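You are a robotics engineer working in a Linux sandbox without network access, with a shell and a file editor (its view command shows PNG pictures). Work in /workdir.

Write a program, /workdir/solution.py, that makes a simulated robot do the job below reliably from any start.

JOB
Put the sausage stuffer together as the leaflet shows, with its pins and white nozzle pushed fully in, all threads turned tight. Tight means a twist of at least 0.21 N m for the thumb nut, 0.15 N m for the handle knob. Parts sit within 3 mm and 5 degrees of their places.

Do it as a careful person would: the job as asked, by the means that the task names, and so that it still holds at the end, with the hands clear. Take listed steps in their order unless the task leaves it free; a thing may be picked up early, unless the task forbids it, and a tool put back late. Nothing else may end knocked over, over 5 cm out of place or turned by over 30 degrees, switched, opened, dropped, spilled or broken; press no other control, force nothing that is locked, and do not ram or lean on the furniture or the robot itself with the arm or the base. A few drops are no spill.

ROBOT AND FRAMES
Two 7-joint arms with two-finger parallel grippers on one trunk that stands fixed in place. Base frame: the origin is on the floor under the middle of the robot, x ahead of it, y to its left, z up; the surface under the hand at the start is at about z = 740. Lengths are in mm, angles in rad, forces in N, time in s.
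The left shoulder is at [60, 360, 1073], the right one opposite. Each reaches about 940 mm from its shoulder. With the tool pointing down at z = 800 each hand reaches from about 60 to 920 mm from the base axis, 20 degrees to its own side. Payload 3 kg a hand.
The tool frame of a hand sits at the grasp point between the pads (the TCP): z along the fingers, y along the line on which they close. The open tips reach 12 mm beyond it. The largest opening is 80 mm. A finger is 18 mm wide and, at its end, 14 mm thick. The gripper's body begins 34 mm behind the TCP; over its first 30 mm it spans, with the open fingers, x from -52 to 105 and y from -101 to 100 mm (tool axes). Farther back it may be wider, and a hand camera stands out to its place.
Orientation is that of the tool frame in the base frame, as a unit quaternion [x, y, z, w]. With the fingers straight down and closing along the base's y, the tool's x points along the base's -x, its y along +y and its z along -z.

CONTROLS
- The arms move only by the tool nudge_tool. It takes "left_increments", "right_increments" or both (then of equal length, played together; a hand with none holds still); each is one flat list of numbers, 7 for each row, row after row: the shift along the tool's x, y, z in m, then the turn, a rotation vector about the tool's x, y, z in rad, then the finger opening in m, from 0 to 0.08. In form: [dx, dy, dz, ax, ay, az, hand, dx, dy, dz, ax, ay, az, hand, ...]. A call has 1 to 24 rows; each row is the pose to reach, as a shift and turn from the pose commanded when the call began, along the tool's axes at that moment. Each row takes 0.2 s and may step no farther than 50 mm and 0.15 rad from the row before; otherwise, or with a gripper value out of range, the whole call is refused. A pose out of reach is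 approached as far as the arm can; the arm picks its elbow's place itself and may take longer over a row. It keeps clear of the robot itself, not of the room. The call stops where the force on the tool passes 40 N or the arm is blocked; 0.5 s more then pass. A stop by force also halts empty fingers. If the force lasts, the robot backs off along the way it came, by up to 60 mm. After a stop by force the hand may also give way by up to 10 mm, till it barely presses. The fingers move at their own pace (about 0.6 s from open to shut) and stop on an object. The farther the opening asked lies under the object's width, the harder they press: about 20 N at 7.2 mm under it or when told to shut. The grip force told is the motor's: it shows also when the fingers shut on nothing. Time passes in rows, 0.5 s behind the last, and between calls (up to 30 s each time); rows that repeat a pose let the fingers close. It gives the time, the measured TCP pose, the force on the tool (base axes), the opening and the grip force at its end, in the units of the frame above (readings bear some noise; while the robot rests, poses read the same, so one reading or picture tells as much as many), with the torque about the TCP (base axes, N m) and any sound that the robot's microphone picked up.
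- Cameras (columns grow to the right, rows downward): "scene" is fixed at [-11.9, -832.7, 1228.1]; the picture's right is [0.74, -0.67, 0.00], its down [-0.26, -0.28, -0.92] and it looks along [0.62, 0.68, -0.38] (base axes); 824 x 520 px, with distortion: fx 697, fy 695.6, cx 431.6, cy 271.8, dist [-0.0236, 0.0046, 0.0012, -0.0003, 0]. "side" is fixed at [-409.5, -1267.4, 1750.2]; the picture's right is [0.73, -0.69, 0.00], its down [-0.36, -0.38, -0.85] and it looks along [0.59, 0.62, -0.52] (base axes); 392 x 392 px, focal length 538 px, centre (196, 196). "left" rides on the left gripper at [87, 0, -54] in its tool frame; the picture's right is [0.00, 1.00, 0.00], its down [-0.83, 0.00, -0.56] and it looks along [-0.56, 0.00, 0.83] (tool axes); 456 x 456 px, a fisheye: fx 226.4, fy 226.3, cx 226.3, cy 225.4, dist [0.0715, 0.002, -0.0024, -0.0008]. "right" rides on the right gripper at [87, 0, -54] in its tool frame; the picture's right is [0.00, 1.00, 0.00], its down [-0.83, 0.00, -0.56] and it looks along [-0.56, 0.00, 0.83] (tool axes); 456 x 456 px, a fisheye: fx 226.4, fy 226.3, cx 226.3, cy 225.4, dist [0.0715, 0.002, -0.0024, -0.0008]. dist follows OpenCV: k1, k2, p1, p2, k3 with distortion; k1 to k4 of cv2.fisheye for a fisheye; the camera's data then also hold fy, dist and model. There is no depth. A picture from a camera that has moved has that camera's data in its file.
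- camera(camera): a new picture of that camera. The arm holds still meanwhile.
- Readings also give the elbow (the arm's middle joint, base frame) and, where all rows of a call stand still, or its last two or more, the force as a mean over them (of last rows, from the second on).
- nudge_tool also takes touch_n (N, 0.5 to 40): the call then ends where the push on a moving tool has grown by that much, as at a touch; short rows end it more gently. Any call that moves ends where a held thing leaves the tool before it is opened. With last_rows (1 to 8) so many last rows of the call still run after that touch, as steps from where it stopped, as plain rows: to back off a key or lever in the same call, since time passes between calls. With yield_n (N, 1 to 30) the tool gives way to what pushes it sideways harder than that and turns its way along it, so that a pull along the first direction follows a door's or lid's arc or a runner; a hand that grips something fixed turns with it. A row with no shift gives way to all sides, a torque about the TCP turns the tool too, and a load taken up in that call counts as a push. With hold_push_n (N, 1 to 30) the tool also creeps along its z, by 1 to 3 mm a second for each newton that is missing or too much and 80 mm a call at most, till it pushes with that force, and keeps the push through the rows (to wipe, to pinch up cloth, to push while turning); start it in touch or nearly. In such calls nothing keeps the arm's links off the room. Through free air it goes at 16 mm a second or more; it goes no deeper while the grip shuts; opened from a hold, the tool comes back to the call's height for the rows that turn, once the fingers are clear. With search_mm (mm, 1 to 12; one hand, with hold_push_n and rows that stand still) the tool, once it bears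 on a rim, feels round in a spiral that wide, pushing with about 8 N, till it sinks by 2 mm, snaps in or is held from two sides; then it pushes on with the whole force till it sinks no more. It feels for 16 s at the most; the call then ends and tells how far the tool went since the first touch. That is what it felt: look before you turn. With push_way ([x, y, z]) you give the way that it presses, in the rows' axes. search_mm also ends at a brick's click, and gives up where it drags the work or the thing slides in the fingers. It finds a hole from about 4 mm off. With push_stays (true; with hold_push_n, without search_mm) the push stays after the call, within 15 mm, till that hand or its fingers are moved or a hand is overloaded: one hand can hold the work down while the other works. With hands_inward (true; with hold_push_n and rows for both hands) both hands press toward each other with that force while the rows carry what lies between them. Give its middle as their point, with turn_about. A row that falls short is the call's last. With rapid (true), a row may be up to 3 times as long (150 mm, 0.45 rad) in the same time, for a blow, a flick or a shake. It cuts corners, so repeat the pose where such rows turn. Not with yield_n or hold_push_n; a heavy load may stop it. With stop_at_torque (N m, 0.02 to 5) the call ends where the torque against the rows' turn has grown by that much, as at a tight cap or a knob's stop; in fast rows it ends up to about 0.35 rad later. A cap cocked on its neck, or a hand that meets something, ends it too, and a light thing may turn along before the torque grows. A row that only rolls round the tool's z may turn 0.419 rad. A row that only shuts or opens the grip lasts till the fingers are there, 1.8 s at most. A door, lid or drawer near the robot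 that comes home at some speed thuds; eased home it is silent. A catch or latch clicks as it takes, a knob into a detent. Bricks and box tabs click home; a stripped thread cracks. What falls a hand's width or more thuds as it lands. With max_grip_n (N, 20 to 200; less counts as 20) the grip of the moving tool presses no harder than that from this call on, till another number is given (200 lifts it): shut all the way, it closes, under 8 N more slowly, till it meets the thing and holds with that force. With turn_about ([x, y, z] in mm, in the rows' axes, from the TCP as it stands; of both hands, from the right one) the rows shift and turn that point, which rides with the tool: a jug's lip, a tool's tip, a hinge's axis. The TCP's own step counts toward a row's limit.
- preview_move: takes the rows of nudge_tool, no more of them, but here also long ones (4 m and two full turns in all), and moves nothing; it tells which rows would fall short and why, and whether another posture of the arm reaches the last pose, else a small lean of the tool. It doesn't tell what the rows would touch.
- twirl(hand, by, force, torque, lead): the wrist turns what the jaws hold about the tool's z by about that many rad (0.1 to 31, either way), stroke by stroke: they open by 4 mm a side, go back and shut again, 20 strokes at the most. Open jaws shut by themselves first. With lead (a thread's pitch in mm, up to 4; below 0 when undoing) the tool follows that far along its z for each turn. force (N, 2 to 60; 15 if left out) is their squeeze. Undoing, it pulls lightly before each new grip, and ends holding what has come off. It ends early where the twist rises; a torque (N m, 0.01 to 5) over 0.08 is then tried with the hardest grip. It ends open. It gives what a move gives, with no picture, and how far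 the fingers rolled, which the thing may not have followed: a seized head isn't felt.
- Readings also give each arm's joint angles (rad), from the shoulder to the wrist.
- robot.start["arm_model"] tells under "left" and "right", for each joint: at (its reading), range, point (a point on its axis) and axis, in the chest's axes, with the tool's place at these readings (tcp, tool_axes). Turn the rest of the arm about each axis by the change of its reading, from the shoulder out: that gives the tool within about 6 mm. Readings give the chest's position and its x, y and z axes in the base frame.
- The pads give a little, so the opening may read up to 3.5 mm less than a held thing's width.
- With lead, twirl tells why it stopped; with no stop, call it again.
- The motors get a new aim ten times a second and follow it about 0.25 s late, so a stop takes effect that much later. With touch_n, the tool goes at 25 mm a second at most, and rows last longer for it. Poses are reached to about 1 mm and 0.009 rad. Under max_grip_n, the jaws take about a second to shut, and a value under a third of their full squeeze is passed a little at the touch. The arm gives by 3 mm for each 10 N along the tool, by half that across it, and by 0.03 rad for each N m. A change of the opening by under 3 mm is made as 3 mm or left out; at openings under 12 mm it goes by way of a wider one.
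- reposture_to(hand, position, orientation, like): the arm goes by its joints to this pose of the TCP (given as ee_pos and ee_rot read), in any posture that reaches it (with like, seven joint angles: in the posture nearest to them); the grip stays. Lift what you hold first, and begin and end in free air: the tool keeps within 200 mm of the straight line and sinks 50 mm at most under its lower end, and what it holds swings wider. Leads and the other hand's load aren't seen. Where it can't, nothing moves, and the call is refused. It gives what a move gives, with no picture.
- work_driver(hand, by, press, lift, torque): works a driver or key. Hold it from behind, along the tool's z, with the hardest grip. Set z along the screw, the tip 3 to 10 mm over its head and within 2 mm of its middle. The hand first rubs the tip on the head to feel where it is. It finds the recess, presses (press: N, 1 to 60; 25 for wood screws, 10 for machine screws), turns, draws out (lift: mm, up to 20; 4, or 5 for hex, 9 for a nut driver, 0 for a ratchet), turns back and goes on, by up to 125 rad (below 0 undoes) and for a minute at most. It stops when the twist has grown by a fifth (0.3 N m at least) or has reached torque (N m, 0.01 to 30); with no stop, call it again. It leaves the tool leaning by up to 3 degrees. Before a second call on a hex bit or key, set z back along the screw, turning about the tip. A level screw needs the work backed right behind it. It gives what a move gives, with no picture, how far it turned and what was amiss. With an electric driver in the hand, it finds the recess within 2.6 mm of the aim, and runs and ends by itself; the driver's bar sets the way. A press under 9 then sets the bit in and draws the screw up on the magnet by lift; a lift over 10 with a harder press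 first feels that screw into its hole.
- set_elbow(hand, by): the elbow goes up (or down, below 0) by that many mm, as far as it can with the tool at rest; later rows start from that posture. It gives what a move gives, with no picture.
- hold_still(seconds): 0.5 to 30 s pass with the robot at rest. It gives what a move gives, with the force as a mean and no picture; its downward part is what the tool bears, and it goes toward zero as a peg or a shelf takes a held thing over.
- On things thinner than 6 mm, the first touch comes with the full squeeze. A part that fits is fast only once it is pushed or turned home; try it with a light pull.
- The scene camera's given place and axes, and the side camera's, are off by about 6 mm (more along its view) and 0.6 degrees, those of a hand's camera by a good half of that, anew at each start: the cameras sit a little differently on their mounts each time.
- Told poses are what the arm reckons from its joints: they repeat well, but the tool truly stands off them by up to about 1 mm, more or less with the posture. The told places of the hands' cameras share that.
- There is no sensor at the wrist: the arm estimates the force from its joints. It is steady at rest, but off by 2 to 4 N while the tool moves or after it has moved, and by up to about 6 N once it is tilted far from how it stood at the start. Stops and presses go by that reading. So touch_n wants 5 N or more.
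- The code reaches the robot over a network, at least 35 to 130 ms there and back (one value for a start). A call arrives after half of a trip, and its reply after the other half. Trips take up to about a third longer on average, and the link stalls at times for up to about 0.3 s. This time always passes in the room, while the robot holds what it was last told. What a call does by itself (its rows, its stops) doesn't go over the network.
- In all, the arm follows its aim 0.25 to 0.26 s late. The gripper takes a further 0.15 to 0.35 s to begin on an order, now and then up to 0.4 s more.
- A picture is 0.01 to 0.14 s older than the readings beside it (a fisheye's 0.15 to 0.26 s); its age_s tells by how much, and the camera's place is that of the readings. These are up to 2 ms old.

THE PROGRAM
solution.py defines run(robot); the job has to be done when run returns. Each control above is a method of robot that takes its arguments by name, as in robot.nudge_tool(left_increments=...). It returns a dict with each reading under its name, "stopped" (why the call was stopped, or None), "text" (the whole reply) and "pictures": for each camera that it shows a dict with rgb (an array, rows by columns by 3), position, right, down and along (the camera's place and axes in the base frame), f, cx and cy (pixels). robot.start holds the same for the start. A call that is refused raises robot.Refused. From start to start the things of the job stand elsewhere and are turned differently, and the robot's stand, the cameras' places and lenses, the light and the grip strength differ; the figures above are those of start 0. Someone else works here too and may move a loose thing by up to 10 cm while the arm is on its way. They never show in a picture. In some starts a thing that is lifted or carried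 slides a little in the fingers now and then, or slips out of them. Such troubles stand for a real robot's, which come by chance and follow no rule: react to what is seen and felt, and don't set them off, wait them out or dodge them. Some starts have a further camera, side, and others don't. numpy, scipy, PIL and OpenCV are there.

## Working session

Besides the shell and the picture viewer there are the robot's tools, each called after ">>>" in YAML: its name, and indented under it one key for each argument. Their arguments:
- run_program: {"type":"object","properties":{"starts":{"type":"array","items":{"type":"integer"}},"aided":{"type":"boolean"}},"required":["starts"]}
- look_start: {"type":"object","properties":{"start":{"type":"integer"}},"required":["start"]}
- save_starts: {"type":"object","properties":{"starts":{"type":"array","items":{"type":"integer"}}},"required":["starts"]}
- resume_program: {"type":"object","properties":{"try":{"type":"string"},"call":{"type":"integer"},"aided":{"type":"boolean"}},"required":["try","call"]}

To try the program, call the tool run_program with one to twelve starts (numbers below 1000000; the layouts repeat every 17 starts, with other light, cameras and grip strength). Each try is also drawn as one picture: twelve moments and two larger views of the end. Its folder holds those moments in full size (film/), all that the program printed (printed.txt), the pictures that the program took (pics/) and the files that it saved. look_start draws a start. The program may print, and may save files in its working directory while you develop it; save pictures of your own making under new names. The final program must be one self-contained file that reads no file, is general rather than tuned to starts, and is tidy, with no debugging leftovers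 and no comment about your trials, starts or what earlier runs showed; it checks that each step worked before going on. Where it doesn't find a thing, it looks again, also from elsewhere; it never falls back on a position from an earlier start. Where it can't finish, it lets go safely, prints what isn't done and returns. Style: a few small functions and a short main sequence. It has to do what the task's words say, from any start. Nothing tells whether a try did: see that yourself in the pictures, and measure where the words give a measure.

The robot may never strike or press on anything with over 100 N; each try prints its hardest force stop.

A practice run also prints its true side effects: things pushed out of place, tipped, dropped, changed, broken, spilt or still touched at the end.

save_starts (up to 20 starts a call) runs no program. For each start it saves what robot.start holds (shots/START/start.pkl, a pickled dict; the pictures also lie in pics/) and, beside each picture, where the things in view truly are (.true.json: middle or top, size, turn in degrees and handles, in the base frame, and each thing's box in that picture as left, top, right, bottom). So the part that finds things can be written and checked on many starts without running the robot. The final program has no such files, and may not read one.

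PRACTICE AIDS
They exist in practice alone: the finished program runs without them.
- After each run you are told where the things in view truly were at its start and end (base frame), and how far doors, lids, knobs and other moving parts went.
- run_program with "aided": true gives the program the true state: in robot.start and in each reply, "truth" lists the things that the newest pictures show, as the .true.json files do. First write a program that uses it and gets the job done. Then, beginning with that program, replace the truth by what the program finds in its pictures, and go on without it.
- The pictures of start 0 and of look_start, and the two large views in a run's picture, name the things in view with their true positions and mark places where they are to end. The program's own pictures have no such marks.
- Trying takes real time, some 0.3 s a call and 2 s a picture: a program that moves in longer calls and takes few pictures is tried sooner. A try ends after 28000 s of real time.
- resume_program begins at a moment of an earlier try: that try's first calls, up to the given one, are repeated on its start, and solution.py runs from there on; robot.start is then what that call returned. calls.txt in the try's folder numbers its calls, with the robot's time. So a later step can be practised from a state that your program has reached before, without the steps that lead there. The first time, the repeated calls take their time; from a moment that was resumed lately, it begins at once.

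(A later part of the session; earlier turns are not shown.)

```bash
cd /workdir && cat src/c_vision.py
```

```text
# ---------------------------------------------------------------- pictures

# Mean and spread of log red / green, log green / blue and log brightness, against the wood of the table.
PAINTS = {
    "red": ((0.8, -0.13, -0.9), (0.3, 0.1, 0.6)), "green": ((-0.72, 0.12, -0.75), (0.25, 0.13, 0.6)),
    "blue": ((-0.6, -0.68, -0.55), (0.25, 0.2, 0.6)), "orange": ((0.45, 0.58, -0.45), (0.14, 0.3, 0.6)),
    "yellow": ((0.1, 0.88, -0.5), (0.1, 0.33, 0.6)), "brown": ((0.14, 0.01, -0.62), (0.055, 0.07, 0.35)),
    "white": ((-0.125, -0.2, 0.2), (0.05, 0.07, 0.4)), "black": ((-0.125, -0.215, -1.35), (0.08, 0.1, 0.6)),
    "paper": ((-0.1, -0.18, 0.1), (0.06, 0.07, 0.5)), "steel": ((-0.1, -0.17, -0.3), (0.06, 0.09, 0.9)),
    "metal": ((-0.1, -0.17, -0.3), (0.06, 0.09, 0.9)), "wood": ((0.085, 0.13, -0.2), (0.04, 0.06, 0.3)),
    "dark": ((-0.03, -0.08, -1.9), (0.16, 0.18, 0.55)), "table": ((0, 0, -0.15), (0.035, 0.05, 0.4)),
}


class View:
    """A picture of a hand's camera, taken at rest."""

    def __init__(self, arm, picture):
        self.arm, self.tool, self.opening, self.lens = arm, arm.pose, arm.width, picture
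        self.hand = Model(*gripper_shapes(arm.width))
        self.rgb = picture["rgb"].astype(np.float32)
        axes = np.array([picture[k] for k in ("right", "down", "along")]).T
        self.told = twist([*picture["position"], *Rotation.from_matrix(axes).as_rotvec()])

    @property
    def frame(self):
        return self.told @ twist(self.arm.mount)

    def raw_tint(self):
        return np.log(cv2.GaussianBlur(self.rgb, (0, 0), 0.7) + 6) @ np.float32([[1, 0, 1 / 3], [-1, 1, 1 / 3], [0, -1, 1 / 3]])

    def tint(self):
        tint = self.raw_tint() - self.arm.wood
        is_wood = (np.abs(tint) < (0.03, 0.04, 0.5)).all(2)
        return tint - np.float32([0, 0, np.median(np.r_[tint[is_wood, 2], np.zeros(3000)])])

    def silhouette(self, model, T, size, corner=0.0, zoom=1.0):
        mask, frame = np.zeros((size, size), np.float32), self.frame
        for points in np.split(apply(T, model.cloud), model.splits):
            rays = unit(points - frame[:3, 3]) @ frame[:3, :3]
            ahead = rays[:, 2] > 0.15
            if ahead.any():
                hull = points[ahead][cv2.convexHull(np.float32(rays[ahead, :2] / rays[ahead, 2:]), returnPoints=False)[:, 0]]
                outline = self.project(np.linspace(hull, np.roll(hull, -1, 0), 6, False, axis=1)).reshape(-1, 2)
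                cv2.fillPoly(mask, [(8 * zoom * (outline - corner)).astype(np.int32)], 1, shift=3)
        return mask

    def unexplained(self, things):
        """1 for the pixels that show neither the hand nor one of these things."""
        size = self.rgb.shape[0]
        mask = cv2.circle(np.zeros((size, size), np.float32), (size // 2, size // 2), int(0.56 * size), 1, -1)
        for model, T in [(self.hand, self.tool), *((t.model, t.pose) for t in things)]:
            mask *= 1 - self.silhouette(model, T, size)
        return cv2.erode(mask, np.ones((3, 3)))

    def project(self, points):
        frame = self.frame
        q = (points - frame[:3, 3]) @ frame[:3, :3]
        r = np.hypot(q[..., 0], q[..., 1]) + 1e-9
        angle = np.arctan2(r, q[..., 2])
        bent = angle * np.polyval([*self.lens["dist"][::-1], 1], angle ** 2) / r
        return q[..., :2] * bent[..., None] * [self.lens["f"], self.lens["fy"]] + [self.lens["cx"], self.lens["cy"]]

    def likeness(self, points, paint):
        return likeness(sample(self.tint, self.project(points)[None]), paint)[0]

    def sees(self, points, things):
        eye, size = self.frame[:3, 3], self.rgb.shape[0]
        px = self.project(points) - size / 2
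        free = (np.abs(px).max(1) < 0.48 * size) & (np.hypot(*px.T) < 0.55 * size)
        rays = unit(points - eye)
        for T, model in [(self.tool, self.hand), *((t.pose, t.model) for t in things)]:
            middle = apply(T, model.middle) - eye
            near = free & (middle @ middle - (rays @ middle) ** 2 < (model.radius + 5) ** 2)
            if near.any():
                free[near] = ~model.hides(apply(inv(T), eye), apply(inv(T), points[near]))
        return free

    def edges(self, points, tangents, reach):
        """The strongest edge within reach pixels of each point: its place, its normal and its contrast."""
        px = self.project(points)
        along = unit(self.project(points + 0.1 * tangents) - px)
        normal = along[:, ::-1] * [1, -1]
        s = np.arange(-np.ceil(reach) - 1, np.ceil(reach) + 1.1, 0.5)
        line = px[:, None] + s[:, None] * normal[:, None]
        profile = sum(sample(self.rgb, line + k * along[:, None], cv2.INTER_CUBIC) for k in (-1, 0, 1)) / 3
        contrast = norm(profile[:, 3:-1] - profile[:, 1:-3], axis=2)
        light = np.maximum(profile, 0) ** 2.2
        slope = norm(light[:, 2:] - light[:, :-2], axis=2)
        a, b, c = slope[:, :-2], slope[:, 1:-1], slope[:, 2:]
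        contrast *= (b >= a) & (b >= c)
        best = np.argmax(contrast * np.exp(-(s[2:-2] / reach) ** 2), 1)
        a, b, c, contrast = (v[np.arange(len(px)), best] for v in (a, b, c, contrast))
        offset = s[2:-2][best] + 0.25 * np.clip((c - a) / np.maximum(2 * b - a - c, 1e-6), -1, 1)
        return px + offset[:, None] * normal, normal, contrast

    def pad_edges(self):
        """The borders of the black finger pads: points and tangents."""
        lines = [((8.4, 9.6, -4), (0, 0, 11.5)), ((-6.5, 9.1, -6.3), (13, 0, 0)), ((8.4, 3, 9.2), (0, 4, 0)), ((-9, 2, -6.3), (0, 4, 0))]
        marks = np.array([[np.add(start, (0, self.opening / 2, 0)) + k * np.array(along), along]
                          for start, along in lines for k in np.linspace(0, 1, 8)])
        marks = np.vstack([marks, marks * [1, -1, 1]])
        return apply(self.tool, marks[:, 0]), unit(marks[:, 1]) @ self.tool[:3, :3].T

    def hits(self, points, tangents, within):
        """For each point, from 0 to 1, whether an edge runs right under it."""
        found, _, contrast = self.edges(points, tangents, 2.8 * within)
        return np.clip(contrast / 10, 0, 1) * np.exp(-(norm(found - self.project(points), axis=1) / within) ** 2)


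def hiders(things, eye, points):
    return [t for t in things if t.model.hides(apply(inv(t.pose), eye), apply(inv(t.pose), points)).any()]


def likeness(tint, paint):
    """How near a tint comes to the paint, from 0 to 1."""
    mean, spread = np.float32(PAINTS[paint])
    return np.exp(-0.5 * (((tint - mean) / spread) ** 2).sum(-1))


def sample(image, pixels, how=cv2.INTER_LINEAR):
    return cv2.remap(image, pixels.astype(np.float32), None, how)


FLAT = (6, 6, 0, 0, 0, 4)
CLOSING_IN = (8, 5, 3, 2, 1.5, 1.2)


def visible_outline(view, thing, things):
    """The edge points of a thing that the view shows, in the thing's frame, about two pixels apart."""
    T = thing.pose
    eye = apply(inv(T), view.frame[:3, 3])
    points, tangents = thing.model.outline(eye, max(round(norm(eye - thing.model.middle) / 55) / 2, 1))
    placed = apply(T, points)
    keep = view.sees(placed, things) & (placed[:, 2] > TABLE + 2.5)
    return points[keep], tangents[keep] @ T[:3, :3].T


def jogged(T, v):
    """A pose shifted, and turned on the spot, along the room's axes."""
    return pose(T[:3, 3]) @ twist(v) @ shifted(T, -T[:3, 3])


def edge_marks(views, loose, things, mounts, reach):
    """The edge points that tell about these things and mounts, each with the edge that is found near it."""
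    marks = [(view, Thing(None, pose()), view.pad_edges()[0], *view.edges(*view.pad_edges(), reach))
             for view in views if view.arm in mounts]
    for view, thing in itertools.product(views, things):
        if any(thing.rides(other) for other in loose):
            points, tangents = visible_outline(view, thing, things)
            if len(points):
                marks.append((view, thing, points, *view.edges(apply(thing.pose, points), tangents, reach)))
    return marks


def robust_step(J, miss, strength, scale, prior):
    """A least-squares step that gives little weight to misses beyond the scale, and takes the prior towards zero."""
    step = np.zeros(len(prior))
    for _ in range(8):
        weight = strength / (1 + ((miss + J @ step) / scale) ** 2) ** 2
        step = -np.linalg.solve(J.T @ (J * weight[:, None]) + np.eye(len(prior)), J.T @ (weight * miss) + prior)
    return step


def fit(views, loose, things, reaches=(4, 3, 2, 1.5, 1.2), mounts=()):
    """Moves things, and camera mounts, till the model's edges lie on the pictures' edges.

    loose gives for each thing how far it may be off: three shifts and three turns, along the tool's axes if it
    is held, along its own if it sits on something, else along the room's."""
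    if not loose and not mounts:
        return
    starts = [(thing, thing.place) for thing in loose]
    spread = np.concatenate([np.r_[s[:3], np.radians(s[3:])] for s in loose.values()] + [[3, 3, 3, 0.006, 0.006, 0.006]] * len(mounts))
    x = np.concatenate([np.zeros(6 * len(loose))] + [arm.mount for arm in mounts])
    free = np.flatnonzero(spread)

    def adopt(values):
        values = values.reshape(-1, 6)
        for (thing, start), v in zip(starts, values):
            thing.place = twist(v) @ start if isinstance(thing.on, Arm) else start @ twist(v) if thing.on else jogged(start, v)
        for arm, v in zip(mounts, values[len(starts):]):
            arm.mount = v.copy()

    def misses(values):
        adopt(values)
        return np.concatenate([((view.project(apply(thing.pose, points)) - found) * normal).sum(1)
                               for view, thing, points, found, normal, _ in marks])

    for reach in reaches:
        marks = edge_marks(views, loose, things, mounts, reach)
        if not marks:
            return
        strength = np.clip(np.concatenate([m[-1] for m in marks]) / 12, 0, 1) ** 2
        miss = misses(x)
        J = np.stack([(misses(x + 1e-4 * spread * (np.arange(len(x)) == i)) - miss) / 1e-4 for i in free], 1)
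        x[free] += robust_step(J, miss, strength, 0.35 * reach, x[free] / spread[free]) * spread[free]
        adopt(x)


def agreement(views, thing, things, within=0.9):
    """The share of the thing's outline that has an edge right under it, and how many points that rests on."""
    hit, length, count = 0, 1e-9, 0
    for view in views:
        points, tangents = visible_outline(view, thing, things)
        if len(points):
            points = apply(thing.pose, points)
            lengths = norm(view.project(points + tangents) - view.project(points), axis=1)
            lengths *= norm(apply(thing.pose, thing.model.middle) - view.frame[:3, 3])
            hit, length, count = hit + view.hits(points, tangents, within) @ lengths, length + lengths.sum(), count + len(points)
    return hit / length, count


# ---------------------------------------------------------------- finding things

CELL, LEVEL = 4.0, 8.0
LEDGES = (0, 16, 32, 56, 128, 176)  # heights at which a part may come to lie
TABLE_AREA = np.array([[280, -720], [1120, 480]])


def finer(grid):
    return cv2.resize(grid, None, fx=3, fy=3)


class Colours:
    """How well the paints suit the space over an area of the table, level by level, in all views together."""

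    def __init__(self, views, known, area):
        coarse = np.stack(np.meshgrid(*(np.arange(*ends, 3 * CELL) for ends in area.T), indexing="ij"), -1)
        masks = [view.unexplained(known) for view in views]

        @functools.cache
        def images(paint):
            return [np.dstack([likeness(view.tint, paint) * mask, mask]) for view, mask in zip(views, masks)]

        @functools.cache
        def layer(paint, level):
            points = np.dstack([coarse, np.full(coarse.shape[:2], TABLE + (level + 0.5) * LEVEL)])
            total = sum(sample(image, finer(view.project(points))) for view, image in zip(views, images(paint)))
            return np.pad(total[..., 0] / np.maximum(total[..., 1], 1), 80)

        self.grid, self.layer = finer(coarse), layer

    def mean(self, paint, points):
        """The mean over these points, for every shift of them over the area."""
        cells, (n, m) = np.c_[np.round(points[:, :2] / CELL) + 80, (points[:, 2] - TABLE) // LEVEL].astype(int), self.grid.shape[:2]
        cells = cells[cells[:, 2] >= 0]
        return sum(self.layer(paint, level)[i:i + n, j:j + m] for i, j, level in cells) / max(len(cells), 1)

    def peaks(self, probes, T):
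        """The best places for these probes, turned as in T, with their scores."""
        score = np.mean([self.mean(paint, apply(T, inside)) - self.mean(paint, apply(T, around)) for paint, inside, around in probes], 0)
        cells = np.argwhere((score == cv2.dilate(score, np.ones((9, 9)))) & (score > 0.5 * score.max()))
        return [(score[i, j], shifted(T, [*self.grid[i, j], 0])) for i, j in cells]


def guesses(thing, colours, rest, painted):
    """Poses at which the colours suit a thing in this rest, judged by some paints of it and its riders."""
    probes = [t.model.probes(rest @ inv(thing.pose) @ t.pose, paint) for t, paint in painted]
    turns = turnings(thing.kind, rest, int(np.clip(700 / thing.model.radius, 3, 10)))
    return [(score, T @ rest) for turned in turns for score, T in colours.peaks(probes, turned @ inv(rest))]


def colouring(views, thing, things, paint=None):
    """How well a paint of the thing shows where it is thought to be, and the share of it that the best view has in sight."""
    paint = paint or thing.model.paints[0]
    inside = apply(thing.pose, thing.model.painting(paint)[0])
    others = [t for t in things if t is not thing and t is not thing.on]
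    seen = [view.likeness(inside, paint)[view.sees(inside, others)] for view in views]
    return np.concatenate([*seen, [0]]).mean(), max(map(len, seen)) / len(inside)


def spill(view, thing, things):
    """How much of a thing's colour shows close round its silhouette, against how much shows inside."""
    colour, inside = likeness(view.tint, thing.model.paints[0]), view.silhouette(thing.model, thing.pose, len(view.rgb))
    outside = cv2.erode(view.unexplained([t for t in things if t.kind == thing.kind]), np.ones((3, 3)))
    return (colour * outside * cv2.dilate(inside, np.ones((41, 41)))).sum() / ((colour * inside).sum() + 1)


def evidence(views, group, things, within=1.0):
    """How strongly the pictures' edges speak for these things being where they are thought to be."""
    share, count = np.array([agreement(views, t, things, within) for t in group]).T
    return (share - 0.2) @ count / (count.sum() + 200) ** 0.5


def try_places(thing, places, views, things, within=1.0):
    """Leaves the thing at the one of these places that suits the edges best, among those that have its colour."""
    def rating(place):
        thing.place = place
        return evidence(views, [thing], things, within), max(colouring(views, thing, things, paint)[0] for paint in thing.model.paints)

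    edges, colours = np.array([rating(place) for place in places]).T
    thing.place = places[np.argmax(np.where(colours > 0.65 * colours.max() - 0.1, edges * (0.5 + colours), -np.inf))]


def find(thing, views, things):
    """Searches the table for a thing that rests in its usual way, and leaves it at the best place."""
    group = [thing] + [t for t in things if t is not thing and t.rides(thing) and t.kind != "column"]
    others = [t for t in things if not t.rides(thing)]
    reaches = np.geomspace(max(6, thing.model.radius / 25), 1.5, 5)

    def rated(guess, reaches=()):
        thing.put(guess[1])
        nearest = sorted(views, key=lambda view: norm(view.frame[:2, 3] - guess[1][:2, 3]))[:4]
        fit(nearest, {thing: FLAT}, things, reaches)
        return guess[0], thing.pose, guess[0] * evidence(nearest, group, things, 1 if len(reaches) else 2)

    best = guesses(thing, Colours(views, others, TABLE_AREA), rests(thing.kind)[0], [(t, t.model.paints[0]) for t in group])
    best = [guess for guess in sorted(best, key=lambda guess: -guess[0])[:200] if gap_to(others, thing.model, guess[1], 0) > -4]
    best = sorted((rated(guess) for guess in best[:50] if guess[0] > 0.7 * best[0][0]), key=lambda guess: -guess[2])
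    thing.put(max((rated(guess, reaches) for guess in best[:8]), key=lambda guess: guess[2], default=(0, thing.pose))[1])
    fit(views, {thing: FLAT}, things, (2, 1.5))


def lookalikes(part, things):
    """The other things that have a colour like one of the part's."""
    return [t for t in things if t is not part and any(
        a == "paper" or likeness(np.float32(PAINTS[a][0]), b) > 0.1 for a in t.model.paints for b in part.model.paints)]


def fallen_guesses(part, views, things, area):
    """Poses in any rest, on the table or on other things, at which the colours suit the part; the likeliest first.
    The leaflet's pictures do not count."""
    colours, others = Colours(views, lookalikes(part, things), area), [t for t in things if t is not part]
    to_leaflet = inv(next(t for t in things if t.kind == "leaflet").pose)
    ways = [shifted(rest, height * UP) for rest in rests(part.kind) for height in LEDGES]
    found = (guess for way in ways for guess in guesses(part, colours, way, [(part, paint) for paint in part.model.paints]))
    for _, T in sorted(found, key=lambda guess: -guess[0] / np.hypot(300, norm((guess[1] - part.pose)[:2, 3])))[:2000]:
        x, y, _ = apply(to_leaflet @ T, part.model.middle)
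        is_borne = -7 < gap_to(others, part.model, T, 12) < (np.inf if clearance(part.model, T) < 1 else 12)
        if is_borne and (abs(x) > 215 + part.model.radius or y < -105):
            yield T


class Cutout:
    """The stretch of a view round a part: from -1 to 1, whether a pixel has the part's colours; 0 where that says nothing."""
    SIZE, PLAY = 150, 5

    def __init__(self, view, part, things):
        eye, middle, cloud = view.frame[:3, 3], apply(part.pose, part.model.middle), apply(part.pose, part.model.cloud)
        half = view.lens["f"] * np.arctan((1.2 * part.model.radius + 12) / norm(middle - eye))
        self.view, self.model, self.frame = view, part.model, (self.SIZE, view.project(middle) - half, self.SIZE / 2 / half)
        pixels = np.dstack(np.indices([self.SIZE + 2 * self.PLAY] * 2)[::-1] - self.PLAY) / self.frame[2] + self.frame[1]
        pieces = [t.reduced([shape]) for t in things if t is not part for _, shape in t.model.solids]
        in_front = hiders(pieces, eye, np.maximum(cloud + 8 * UP, [-np.inf, -np.inf, TABLE + 22]))
        tint = sample(view.tint, pixels)
        own = np.max([likeness(tint, paint) for paint in part.model.paints], 0)
        self.mask = sample(view.unexplained(lookalikes(part, things) + in_front), pixels)
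        self.image = np.tanh(np.log((own + 1e-9) / (likeness(tint, "table") + 0.1))) * self.mask
        self.toll = ((np.indices([2 * self.PLAY + 1] * 2) - self.PLAY) ** 2).sum(0) / (25 * self.frame[2]) ** 2

    def cover(self, T):
        """How much of the colours the part's silhouette takes in, given a little play, and how much it might."""
        shadow = self.view.silhouette(self.model, T, *self.frame)
        area = (shadow * self.mask[self.PLAY:-self.PLAY, self.PLAY:-self.PLAY]).sum()
        return (cv2.matchTemplate(self.image, shadow, cv2.TM_CCORR) - area * self.toll).max(), area


def climb(rating, T, middle, axes):
    """Shifts a pose, and turns it about a middle, in ever smaller steps while its rating grows."""
    best, scale = rating(T), 1
    for _ in range(80):
        steps = [sign * scale * (4 if axis < 3 else 0.15) * np.eye(6)[axis] for axis in axes for sign in (-1, 1)]
        score, P = max(((rating(P), P) for P in (jogged(T @ pose(middle), v) @ pose(-middle) for v in steps)), key=lambda pair: pair[0])
        best, T, scale = (score, P, scale) if score > best else (best, T, scale / 2)
        if scale < 0.05:
            break
    return best, T


def match(part, views, things):
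    """Leaves a fallen part as its silhouette and its edges suit close views best. Returns how well its colours fill it."""
    model, others, middle = part.model, [t for t in things if t is not part], apply(part.pose, part.model.middle)[:2]
    poses = list(itertools.islice(fallen_guesses(part, views, things, np.array([middle - 50, middle + 50])), 400)) or [part.pose]
    part.put(poses[0])
    cutouts = [Cutout(view, part, things) for view in views]

    def cover(T):
        return sum(cutout.cover(T)[0] for cutout in cutouts)

    def rated(T, axes, loose):
        score, T = climb(cover, T, model.middle, axes)
        part.put(T)
        fit(views, {part: loose}, things, CLOSING_IN[2:])
        return score * (1 + 0.3 * agreement(views, part, things, 1.5)[0]), part.pose

    ways = collections.defaultdict(list)
    for T in sorted(poses, key=cover, reverse=True):
        ways[round(T[2, 2], 2), clearance(model, T) < 1].append(T)
    found = [rated(T, (0, 1, 5), FLAT) for (_, on_table), best in ways.items() for T in best[:3 * on_table]]
    for T in [T for best in ways.values() for T in best[:2] if gap_to(others, model, T, 12) < 12]:
        score, T = rated(T, range(6), (3, 3, 3, 3, 3, 3))
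        found += [(score / 1.05, T)] * bool(clearance(model, T) > -3 and -6 < gap_to(others, model, T, 5) < 5)
    part.put(max(found, key=lambda pair: pair[0], default=(0, poses[0]))[1])
    covered, area = np.sum([cutout.cover(part.pose) for cutout in cutouts], 0)
    return covered / (area + 300)


def trace(part, views, things):
    """Leaves a part that mirrors its surroundings as it is, or in the rest near there that suits the edges best."""
    def rated(T, reaches):
        part.put(T)
        fit(views, {part: FLAT}, things, reaches)
        return evidence(views, [part], things, reaches[-1] / 2), part.pose

    best = rated(part.pose, CLOSING_IN)
    for _ in range(3):
        spot = pose(apply(best[1], part.model.middle * UP) * [1, 1, 0], heading(best[1][:, 2]) + 90)
        rough = [rated(spot @ T, (30, 22, 15, 10)) for rest in rests(part.kind) for T in turnings(part.kind, rest, 20)]
        fine = [rated(T, CLOSING_IN) for _, T in sorted(rough, key=lambda pair: -pair[0])[:10]]
        best = max([best, *fine], key=lambda pair: pair[0])
    part.put(best[1])


def table_tint(views):
    points = np.array(list(itertools.product(range(500, 900, 10), range(-550, 350, 10), [TABLE])))
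    return np.median(np.vstack([sample(view.raw_tint(), view.project(points[view.sees(points, [])])[None])[0] for view in views]), 0)


def find_pads(views):
    """Sets the mount of these views' camera roughly, by where the black finger pads stand out."""
    view, brightness = views[0], np.mean([view.raw_tint()[..., 2] for view in views], 0)

    def contrast(shift):
        view.arm.mount = np.r_[shift, 0.0, 0.0, 0.0]
        borders = view.project(view.pad_edges()[0]).reshape(2, -1, 2)
        out = 3 * unit(borders - borders.mean(1, keepdims=True))
        return (sample(brightness, borders + out) - sample(brightness, borders - out)).mean() - (norm(shift) / 40) ** 2

    contrast(max(itertools.product(np.arange(-12, 13, 1.2), np.arange(-12, 13, 1.2), range(-18, 19, 3)), key=contrast))
```

```bash
cd /workdir && cat dev.py layouts.py tools.py ed.py; ls runs | tail -15; ls runs/073_start97 runs/073_start97/pics | head -40
```

```text
import glob,os
for _f in sorted(glob.glob('/workdir/src/[a-z]_*.py')): exec(compile(open(_f).read(),_f,'exec'))
import pickle
from tools import montage
class FakeArm:
    def __init__(s,side): s.side=side; s.mount=np.zeros(6)
def load_views(f):
    D=pickle.load(open(f,'rb')); A={k:FakeArm(k) for k in('left','right')}; V=[]
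    for d in D:
        a=A[d['side']]; a.pose=np.eye(4); a.pose[:3,:3]=d['R']; a.pose[:3,3]=d['p']; a.width=d.get('open',80); V.append(View(a,d['pic']))
    return D,A,V
def overlay(v,show,things=None,size=500,gain=1.3,full=False,pad=10):
    things=show if things is None else things
    px=[v.project(apply(t.pose,visible_outline(v,t,things)[0])) for t in show]
    px=np.vstack(px+[np.zeros((0,2))])
    if full or len(px)==0: lo,hi=np.zeros(2),np.full(2,456.)
    else: lo=px.min(0)-pad; hi=px.max(0)+pad
    s=size/(hi-lo).max()
    M=np.array([[s,0,-lo[0]*s],[0,s,-lo[1]*s]])
    im=cv2.warpAffine(v.rgb,M,tuple(((hi-lo)*s).astype(int)),flags=cv2.INTER_CUBIC)
    im=(255*np.clip(im/255,0,1)**(1/gain)).astype(np.uint8)[...,::-1].copy()
    for q in (px-lo)*s: cv2.circle(im,(int(q[0]*4),int(q[1]*4)),3,(255,255,0),-1,cv2.LINE_AA,2)
    return im[::-1,::-1].copy()
exec(open('/workdir/layouts.py').read())
np.set_printoptions(precision=2,suppress=True,linewidth=200)
def load_run(k,run='037'):
    D=pickle.load(open(f'/workdir/runs/{run}_start{k}/views.pkl','rb')); A={s:FakeArm(s) for s in('left','right')}; V=[]
    for d in D:
        a=A[d['side']]; a.pose=d['tool']; a.width=d['opening']; V.append(View(a,d['pic'])); V[-1].tag=d['tag']
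    return A,V,things_from(truth_list(k))
def xyz(T): return np.r_[T[:3,3],np.degrees(untwist(T)[3:])]
def load_cal(k):
    A,V,T=load_run(k); m,TT=pickle.load(open(f'/workdir/v/m{k}.pkl','rb'))
    for s in A: A[s].mount=m[s]
    return A,V,[Thing(*t) for t in TT]
def topview(b,title='',s=0.5):
    im=np.full((int(850*s),int(1250*s),3),255,np.uint8)
    px=lambda p:(int((500-p[1])*s),int((1150-p[0])*s))
    for x in range(300,1151,100): cv2.line(im,px((x,500)),px((x,-750)),(230,230,230)); cv2.putText(im,str(x),px((x,500)),0,.3,(0,0,0))
    for y in range(-700,501,100): cv2.line(im,px((300,y)),px((1150,y)),(230,230,230)); cv2.putText(im,str(y),px((305,y)),0,.3,(0,0,0))
    for t in b.things:
        for _,sh in t.model.solids:
            P=apply(t.pose@sh.frame,sh.edges(None,7)[0]); cv2.polylines(im,[cv2.convexHull(np.array([px(p) for p in P],np.int32))],True,(0,0,200) if t.kind in('base','leaflet','holder') else (150,0,0),1)
        if not t.on: cv2.putText(im,t.kind[:4],px(t.pose[:3,3]+[-12,10,0]),0,.35,(0,100,0))
    cv2.putText(im,title,(40,15),0,.5,(0,0,0)); return im
class FR: pass
def load_state(f):
    s=pickle.load(open(f,'rb')); r=FR(); r.start=pickle.load(open('/workdir/shots/0/start.pkl','rb')); b=Bench(r)
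    b.things=[Thing(k,p) for k,p,_,_ in s['things']]; b.edge=s['edge']
    for t,(_,_,o,i) in zip(b.things,s['things']): t.ideal=i; t.on=None if o is None else (b.things[o] if isinstance(o,int) else b.arms[o=='left'])
    for a,(m,o) in zip(b.arms,s['arms']): a.mount,a.opening=m,o
    for t,d in zip(b.things,s.get("done",[])): t.done=d
    b.truth=s.get('truth'); b.doubtful={b.things[i] for i in s.get('doubtful',[])}
    w=os.path.dirname(f)+'/wood.pkl'
    for a,w in zip(b.arms,s.get('wood') or (pickle.load(open(w,'rb')) if os.path.exists(w) else [])): a.wood=w
    if 'view' in s:
        d=s['view']; a=b.arms[d['side']=='left']; a.pose,a.width=d['tool'],d['opening']; b.view=View(a,d['pic'])
    return b
def view_at(b,run,call,width):
    d=(glob.glob(f'/workdir/runs/{run}')+glob.glob(f'/workdir/runs/{run}_*'))[0]; calls=[l.split() for l in open(d+'/calls.txt')]
    n=sum(c[3]=='camera' for c in calls[:call]); f=[f for f in sorted(glob.glob(d+'/pics/*.png'),key=lambda f:int(f.split('/')[-1].split('_')[0])) if '/000_' not in f][n-1]
    pic=json.load(open(f[:-3]+'json')); pic['rgb']=cv2.imread(f)[...,::-1]; a=b.arms['left' in f]; a.width=width
    D=[x for x in pickle.load(open(sorted(glob.glob(d+'/views*.pkl'))[0],'rb')) if x['side']==a.side][0]; a.pose=D['tool']; K=inv(View(a,D['pic']).told)@D['tool']
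    a.pose=View(a,pic).told@K; return View(a,pic)

def views_of(b,f):
    V=[]
    for d in pickle.load(open(f,'rb')):
        a=b.arms[d['side']=='left']; a.pose,a.width=d['tool'],d['opening']; V.append(View(a,d['pic']))
    return V
def first(d,p): return min(glob.glob(f'{d}/{p}[0-9]*.pkl'),key=lambda f:int(f.split('/')[-1][len(p):-4]))
import json,glob
NAMES={'stuffer base':'base','column':'column','lock pin':'pin','stuffer barrel':'barrel','wide nozzle':'white nozzle','narrow nozzle':'yellow nozzle','plunger':'plunger','barrel cover':'cover','cross bar':'bar','plunger handle':'handle','thumb nut':'nut','handle knob':'knob','parts holder':'holder'}
def truth_list(k):
    out=[]
    for f in sorted(glob.glob(f'/workdir/shots/{k%17}/pics/*.true.json')):
        for t in json.load(open(f))['things']:
            if not any(o['name']==t['name'] and o['centre']==t['centre'] for o in out): out.append(t)
    return out
def things_from(truth):
    T=[]
    for t in truth:
        kind=NAMES.get(t['name'],'leaflet' if 'leaf' in t['name'] or 'instr' in t['name'] else None)
        if kind is None: print('unknown',t); continue
        P=pose((*t['centre'][:2],t['foot_top_z'][0]),t['yaw'])
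        if kind=='base': P=P@pose((0,4,0))
        if kind=='barrel': P=P@pose((0,14.5,0))
        if kind=='pin': P=P@pose((0,0,8))@LYING
        if kind in('column','white nozzle','yellow nozzle'): continue
        T.append(Thing(kind,P))
        if kind=='holder':
            h=T[-1]
            T+=[Thing(k,p,h) for k,p in HOLDER_LOAD]
    return T
import cv2, numpy as np, json, pickle, glob
def crop(src,box,scale,out):
    im=cv2.imread(src)
    x0,y0,x1,y1=box
    c=cv2.resize(im[y0:y1,x0:x1],None,fx=scale,fy=scale,interpolation=cv2.INTER_CUBIC)
    cv2.imwrite(out,c)
def montage(files,cols,out,scale=1,labels=None):
    ims=[cv2.imread(f) if isinstance(f,str) else f for f in files]
    ims=[cv2.resize(i,None,fx=scale,fy=scale,interpolation=cv2.INTER_CUBIC if scale>1 else cv2.INTER_AREA) for i in ims]
    h=max(i.shape[0] for i in ims); w=max(i.shape[1] for i in ims)
    rows=(len(ims)+cols-1)//cols
    M=np.zeros((rows*h,cols*w,3),np.uint8)
    for k,i in enumerate(ims):
        M[k//cols*h:k//cols*h+i.shape[0],k%cols*w:k%cols*w+i.shape[1]]=i
        if labels: cv2.putText(M,str(labels[k]),(k%cols*w+3,k//cols*h+14),0,0.45,(0,255,255),1)
    cv2.imwrite(out,M)
def sub(f,a,b,n=1):
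    f=f if '/' in f or '.' in f else __import__('glob').glob(f'/workdir/src/{f}_*.py')[0]
    s=open(f).read(); assert s.count(a)>=1,('NOT FOUND',f,a); assert n==0 or s.count(a)==1,('MANY',f,a); open(f,'w').write(s.replace(a,b))
def between(f,a,b,new):
    f=f if '/' in f or '.' in f else __import__('glob').glob(f'/workdir/src/{f}_*.py')[0]
    s=open(f).read(); i=s.index(a); j=s.index(b,i+1) if b else len(s); open(f,'w').write(s[:i]+new+s[j:])
072_start84
072_start85
072_start86
073_start87
073_start88
073_start89
073_start90
073_start91
073_start92
073_start93
073_start94
073_start95
073_start96
073_start97
073_start98
runs/073_start97:
calls.txt
film
film.png
pics
printed.txt
solution.py

runs/073_start97/pics:
000_left.json
000_left.png
000_right.json
000_right.png
000_scene.json
000_scene.png
000_side.json
000_side.png
007_right.json
007_right.png
011_right.json
011_right.png
015_right.json
015_right.png
018_right.json
018_right.png
023_left.json
023_left.png
027_left.json
027_left.png
030_left.json
030_left.png
034_left.json
034_left.png
040_right.json
040_right.png
053_right.json
053_right.png
057_right.json
057_right.png
061_right.json
```

```bash
cd /workdir && for k in 89 93 90 97 88 87; do echo == $k; cat runs/073_start$k/printed.txt | head -20; wc -l runs/073_start$k/calls.txt; done; head -12 runs/073_start93/calls.txt; cat runs/073_start93/pics/007_right.json; cat src/b_arm.py
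```

```text
== 89
Setback: the pin is no longer where it was
Setback: the white nozzle does not go home
Setback: the white nozzle does not go home
Setback: the white nozzle does not go home
Setback: the white nozzle does not go home
Setback: the white nozzle does not go home
Setback: the white nozzle does not go home
Setback: the white nozzle does not go home
Setback: the white nozzle does not go home
Setback: the white nozzle does not go home
Setback: the white nozzle does not go home
Setback: the white nozzle does not go home
Setback: the white nozzle does not go home
Setback: the white nozzle does not go home
Setback: the white nozzle does not go home
Setback: the white nozzle does not go home
Not done: the last push of the pins and the white nozzle
2584 runs/073_start89/calls.txt
== 93
Setback: the white nozzle does not go home
Setback: the white nozzle does not go home
Setback: the white nozzle does not go home
Setback: the white nozzle does not go home
Setback: the white nozzle does not go home
Setback: the white nozzle does not go home
Setback: the white nozzle does not go home
Setback: the white nozzle does not go home
The stuffer is put together.
1655 runs/073_start93/calls.txt
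== 90
Setback: the right arm stopped: stopped in row 16 (right hand): the held thing left the tool; the commanded pose is now the measured one
Setback: the right arm stopped: stopped in row 5 (right hand): the held thing left the tool; the commanded pose is now the measured one
Setback: the nut is not in its place
Setback: cannot find the nut
Setback: cannot find the nut
Setback: cannot find the nut
Setback: cannot find the nut
Setback: cannot find the nut
Setback: cannot find the nut
Setback: cannot find the nut
Setback: cannot find the nut
Setback: cannot find the nut
Setback: cannot find the nut
Setback: cannot find the nut
Setback: cannot find the nut
Setback: cannot find the nut
Not done: nut, handle, knob
2414 runs/073_start90/calls.txt
== 97
Setback: the pin does not go in
Setback: the barrel is not in the hand
Setback: cannot find the barrel
Setback: cannot find the barrel
Setback: cannot find the barrel
Setback: cannot find the barrel
Setback: cannot find the barrel
Setback: cannot find the barrel
Setback: cannot find the barrel
Setback: cannot find the barrel
Setback: cannot find the barrel
Setback: cannot find the barrel
Setback: cannot find the barrel
Setback: cannot find the barrel
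Setback: no way to bring the barrel to its place
Setback: cannot find the barrel
Not done: barrel, white nozzle, plunger, cover, bar, nut, nut, handle, knob
1735 runs/073_start97/calls.txt
== 88
Setback: the left arm stopped: stopped in row 5 (left hand): the held thing left the tool; the commanded pose is now the measured one
Setback: no free way for the left arm
Setback: the column is no longer where it was
Setback: the column is no longer where it was
Setback: the column is no longer where it was
Setback: the column is no longer where it was
Setback: the column is no longer where it was
Setback: the column is no longer where it was
Setback: no way to bring the column to its place
Setback: the column is no longer where it was
Setback: the column is no longer where it was
Setback: the column is no longer where it was
Setback: the column is no longer where it was
Setback: the column is no longer where it was
Setback: the column is no longer where it was
Setback: the column is no longer where it was
Not done: column, pin, pin, barrel, white nozzle, plunger, cover, bar, nut, nut, handle, knob
1162 runs/073_start88/calls.txt
== 87
Setback: the fingers came down on something at the pin
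Setback: the fingers came down on something at the pin
Setback: the fingers came down on something at the pin
Setback: the fingers came down on something at the pin
The stuffer is put together.
1087 runs/073_start87/calls.txt
1 1.0 s nudge_tool
2 4.1 s nudge_tool
3 6.5 s nudge_tool
4 7.7 s nudge_tool
5 8.9 s hold_still
6 9.1 s camera
7 11.3 s nudge_tool
8 12.5 s hold_still
9 12.7 s camera
10 14.7 s nudge_tool
11 16.0 s hold_still
12 16.1 s camera
{"position": [443.0, -499.2, 1143.4], "right": [0.0038, 1.0, 0.0025], "down": [0.9116, -0.0044, 0.4111], "along": [0.4111, 0.0007, -0.9116], "f": 226.4, "cx": 226.3, "cy": 225.4, "fy": 226.3, "dist": [0.0715, 0.002, -0.0024, -0.0008], "model": "fisheye", "age_s": 0.197}

# ---------------------------------------------------------------- arms

DOWN = pose(pitch=180)
HOMES = {"left": (680, 330, 1250), "right": (560, -570, 1100)}
SHELF = np.array([540, 1300])  # y and z from which on the shelf on the left wall may be met
POSTURES = {"left": [0.35, 0, -0.35, 2.1, 0, 1, 0], "right": [0, 0, 0, 2.1, 0, 1, 0]}  # the left elbow leans away from the shelf


def tool_pose(at, yaw=0.0, tilt=0.0):
    """The fingers point down and by the tilt towards the yaw; the camera rides behind them."""
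    return pose(at, yaw, -tilt) @ DOWN


def upright(T):
    """The same pose without its tilt."""
    lean = unit(np.cross(-UP, T[:3, 2])) * np.arccos(np.clip(-T[2, 2], -1, 1))
    return tool_pose(T[:3, 3], heading(-(twist([0, 0, 0, *-lean]) @ T)[:3, 0]))


class Arm:
    def __init__(self, robot, side):
        self.robot, self.side, self.sign = robot, side, 1 if side == "left" else -1
        self.shoulder = np.add(robot.start["chest position"], robot.start["arm_model"][side]["point"][0])
        self.home, self.opening = tool_pose(HOMES[side]), 80.0
        self.mount, self.wood = np.zeros(6), None  # how its camera sits, and the tint of the table in that camera
        self.mishaps = []  # poses that were planned for a move that failed
        self.read(robot.start)

    def read(self, reply):
        self.reply = reply
        self.pose = twist([*reply[self.side + "_ee_pos"], *Rotation.from_quat(reply[self.side + "_ee_rot"]).as_rotvec()])
        self.width, self.twist = reply[self.side + "_gripper_width"], -self.pose[:3, 2] @ reply[self.side + "_moment"]
        return reply

    def nudge(self, poses, openings=None, **options):
        """One call through these poses. Returns why it stopped, if it did."""
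        rows = []
        for T, opening in zip(poses, openings or [self.opening] * len(poses)):
            step = untwist(inv(self.pose) @ T)
            rows += [*step[:3] / 1000, *step[3:], opening / 1000]
            self.opening = opening
        return self.read(self.robot.nudge_tool(**{self.side + "_increments": [float(v) for v in rows]}, **options))["stopped"]

    def joints(self, T):
        """About where the wrist and the elbow are at this pose, and how far the hand is rolled from mid-range."""
        flange = T[:3, 3] - 207 * T[:3, 2]
        out = across(flange - self.shoulder, T[:3, 2])
        wrist = flange - 88 * out
        line = wrist - self.shoulder
        along = (327 ** 2 - 393 ** 2 + line @ line) / (2 * norm(line))
        above = across(-T[:3, 2], unit(line)) * np.sqrt(max(327 ** 2 - along ** 2, 0))
        roll = wrap(heading([-out @ T[:3, 0], -out @ T[:3, 1]]) + 45 * self.sign)
        return wrist, self.shoulder + along * unit(line) + above, roll

    def forearm(self, T):
        """Points along the middle of the forearm, and along its bulge to the left."""
        wrist, elbow, _ = self.joints(T)
        middle = wrist + np.outer(np.linspace(0, 1, 9), elbow - wrist)
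        return np.vstack([middle, middle[:4] + 55 * unit(np.cross(wrist - self.shoulder, T[:3, 2]))])

    def gap(self, T, other, P):
        """How far this arm at pose T stays from the other one at pose P."""
        hand, mine, theirs = hand_model(44), self.forearm(T), other.forearm(P)
        return min(hand.gap(hand, inv(T) @ P, 30), norm(mine[:, None] - theirs, axis=2).min() - 130,
                   hand.distance(np.vstack([apply(inv(T), theirs), apply(inv(P), mine)])).min() - 65)

    def strain(self, T):
        """0 at ease; from 1 on the pose is out of reach."""
        wrist, elbow, roll = self.joints(T)
        stretch, to_shelf = norm(wrist - self.shoulder), min(norm(np.maximum(SHELF - wrist[1:], 0)), SHELF[0] + 15 - elbow[1])
        return max((stretch - 600) / 111, (400 - stretch) / 110, (abs(roll) - 110) / 40, (-self.sign * T[1, 3] - 200) / 100,
                   (175 - to_shelf) / 35, 0)

    def effort(self, T, leeway):
        strain, mishaps = self.strain(T), sum(norm((T - P) * [60, 60, 60, 1]) < 30 for P in self.mishaps)
        return 6 * strain ** 2 + (self.joints(T)[2] / 300) ** 2 + 10 * mishaps if strain < 1 + leeway else np.inf

    def within_reach(self, T):
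        """The pose, drawn towards the shoulder if it is too far off."""
        while norm(self.joints(T)[0] - self.shoulder) > 705 and norm(T[:2, 3] - self.shoulder[:2]) > 300:
            T = shifted(T, 10 * unit((self.shoulder - T[:3, 3]) * [1, 1, 0]))
        return T

    def line(self, start, end, step=40.0):
        """Poses from start to end, the hand rolling the way that its joint allows."""
        ends = []
        for T in (start, end):
            lean, yaw = untwist(T @ inv(upright(T)))[3:], heading(-upright(T)[:3, 0])
            middle = heading(T[:3, 3] - self.shoulder) - 45 * self.sign + self.joints(T)[2]
            ends.append(np.r_[T[:3, 3], lean, np.radians(middle + wrap(yaw - middle))])
        change = ends[1] - ends[0]
        n = max(int(np.ceil(max(norm(change[:3]) / step, norm(change[3:]) / 0.125) - 1e-6)), 1)
        return [twist(v[:6]) @ twist([0, 0, 0, 0, 0, v[6]]) @ DOWN for v in ends[0] + np.outer(np.arange(1, n + 1) / n, change)]

    def follow(self, *waypoints, step=40.0, **options):
        """Goes through the waypoints. Returns why it stopped, if it did."""
        poses = [T for a, b in zip((self.pose, *waypoints), waypoints) for T in self.line(a, b, step)]
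        for first in range(0, len(poses), 20):
            stretch = self.line(self.pose, poses[first], 48) + poses[first + 1:first + 20]
            stopped = self.nudge(stretch, **options)
            miss = untwist(inv(self.pose) @ stretch[-1])
            if stopped or norm(miss[:3]) > 25 or norm(miss[3:]) > 0.12:
                return stopped or "it cannot get there"

    def move(self, *waypoints, step=25.0):
        """A move on which nothing should be met."""
        stopped = self.follow(*waypoints, step=step)
        if stopped and "blocked" in stopped:
            self.read(self.robot.set_elbow(hand=self.side, by=100))
        self.check(stopped)

    def check(self, stopped):
        if stopped:
            raise Trouble("the %s arm stopped: %s" % (self.side, stopped))

    def feel(self, goal, way, force=7):
        """Goes slowly till the goal or a touch. Returns how far the goal still is, against the way."""
        stopped = self.follow(goal, step=3.5, touch_n=force)
        self.check(stopped and "left the tool" in stopped and stopped)
        return (self.pose - goal)[:3, 3] @ way

    def settle(self, T, within=0.3):
        """Takes out what is left of the error after a move through free air."""
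        for _ in range(3):
            error = untwist(inv(self.pose) @ T)
            if norm(error[:3]) < within and norm(error[3:]) < within / 80:
                break
            self.move(T)

    def wound_up(self):
        """Whether the upper arm has drifted round, so that the elbow no longer keeps on top."""
        return abs(self.reply[self.side + "_joint angles"][2] - POSTURES[self.side][2]) > 0.55

    def unwind(self):
        """Goes home by the joints, into the usual posture."""
        self.read(self.robot.reposture_to(hand=self.side, position=self.home[:3, 3].tolist(), like=POSTURES[self.side],
                                          orientation=Rotation.from_matrix(self.home[:3, :3]).as_quat().tolist()))

    def jaws(self, opening):
        self.nudge([self.pose] * 3, [opening] * 3)
```

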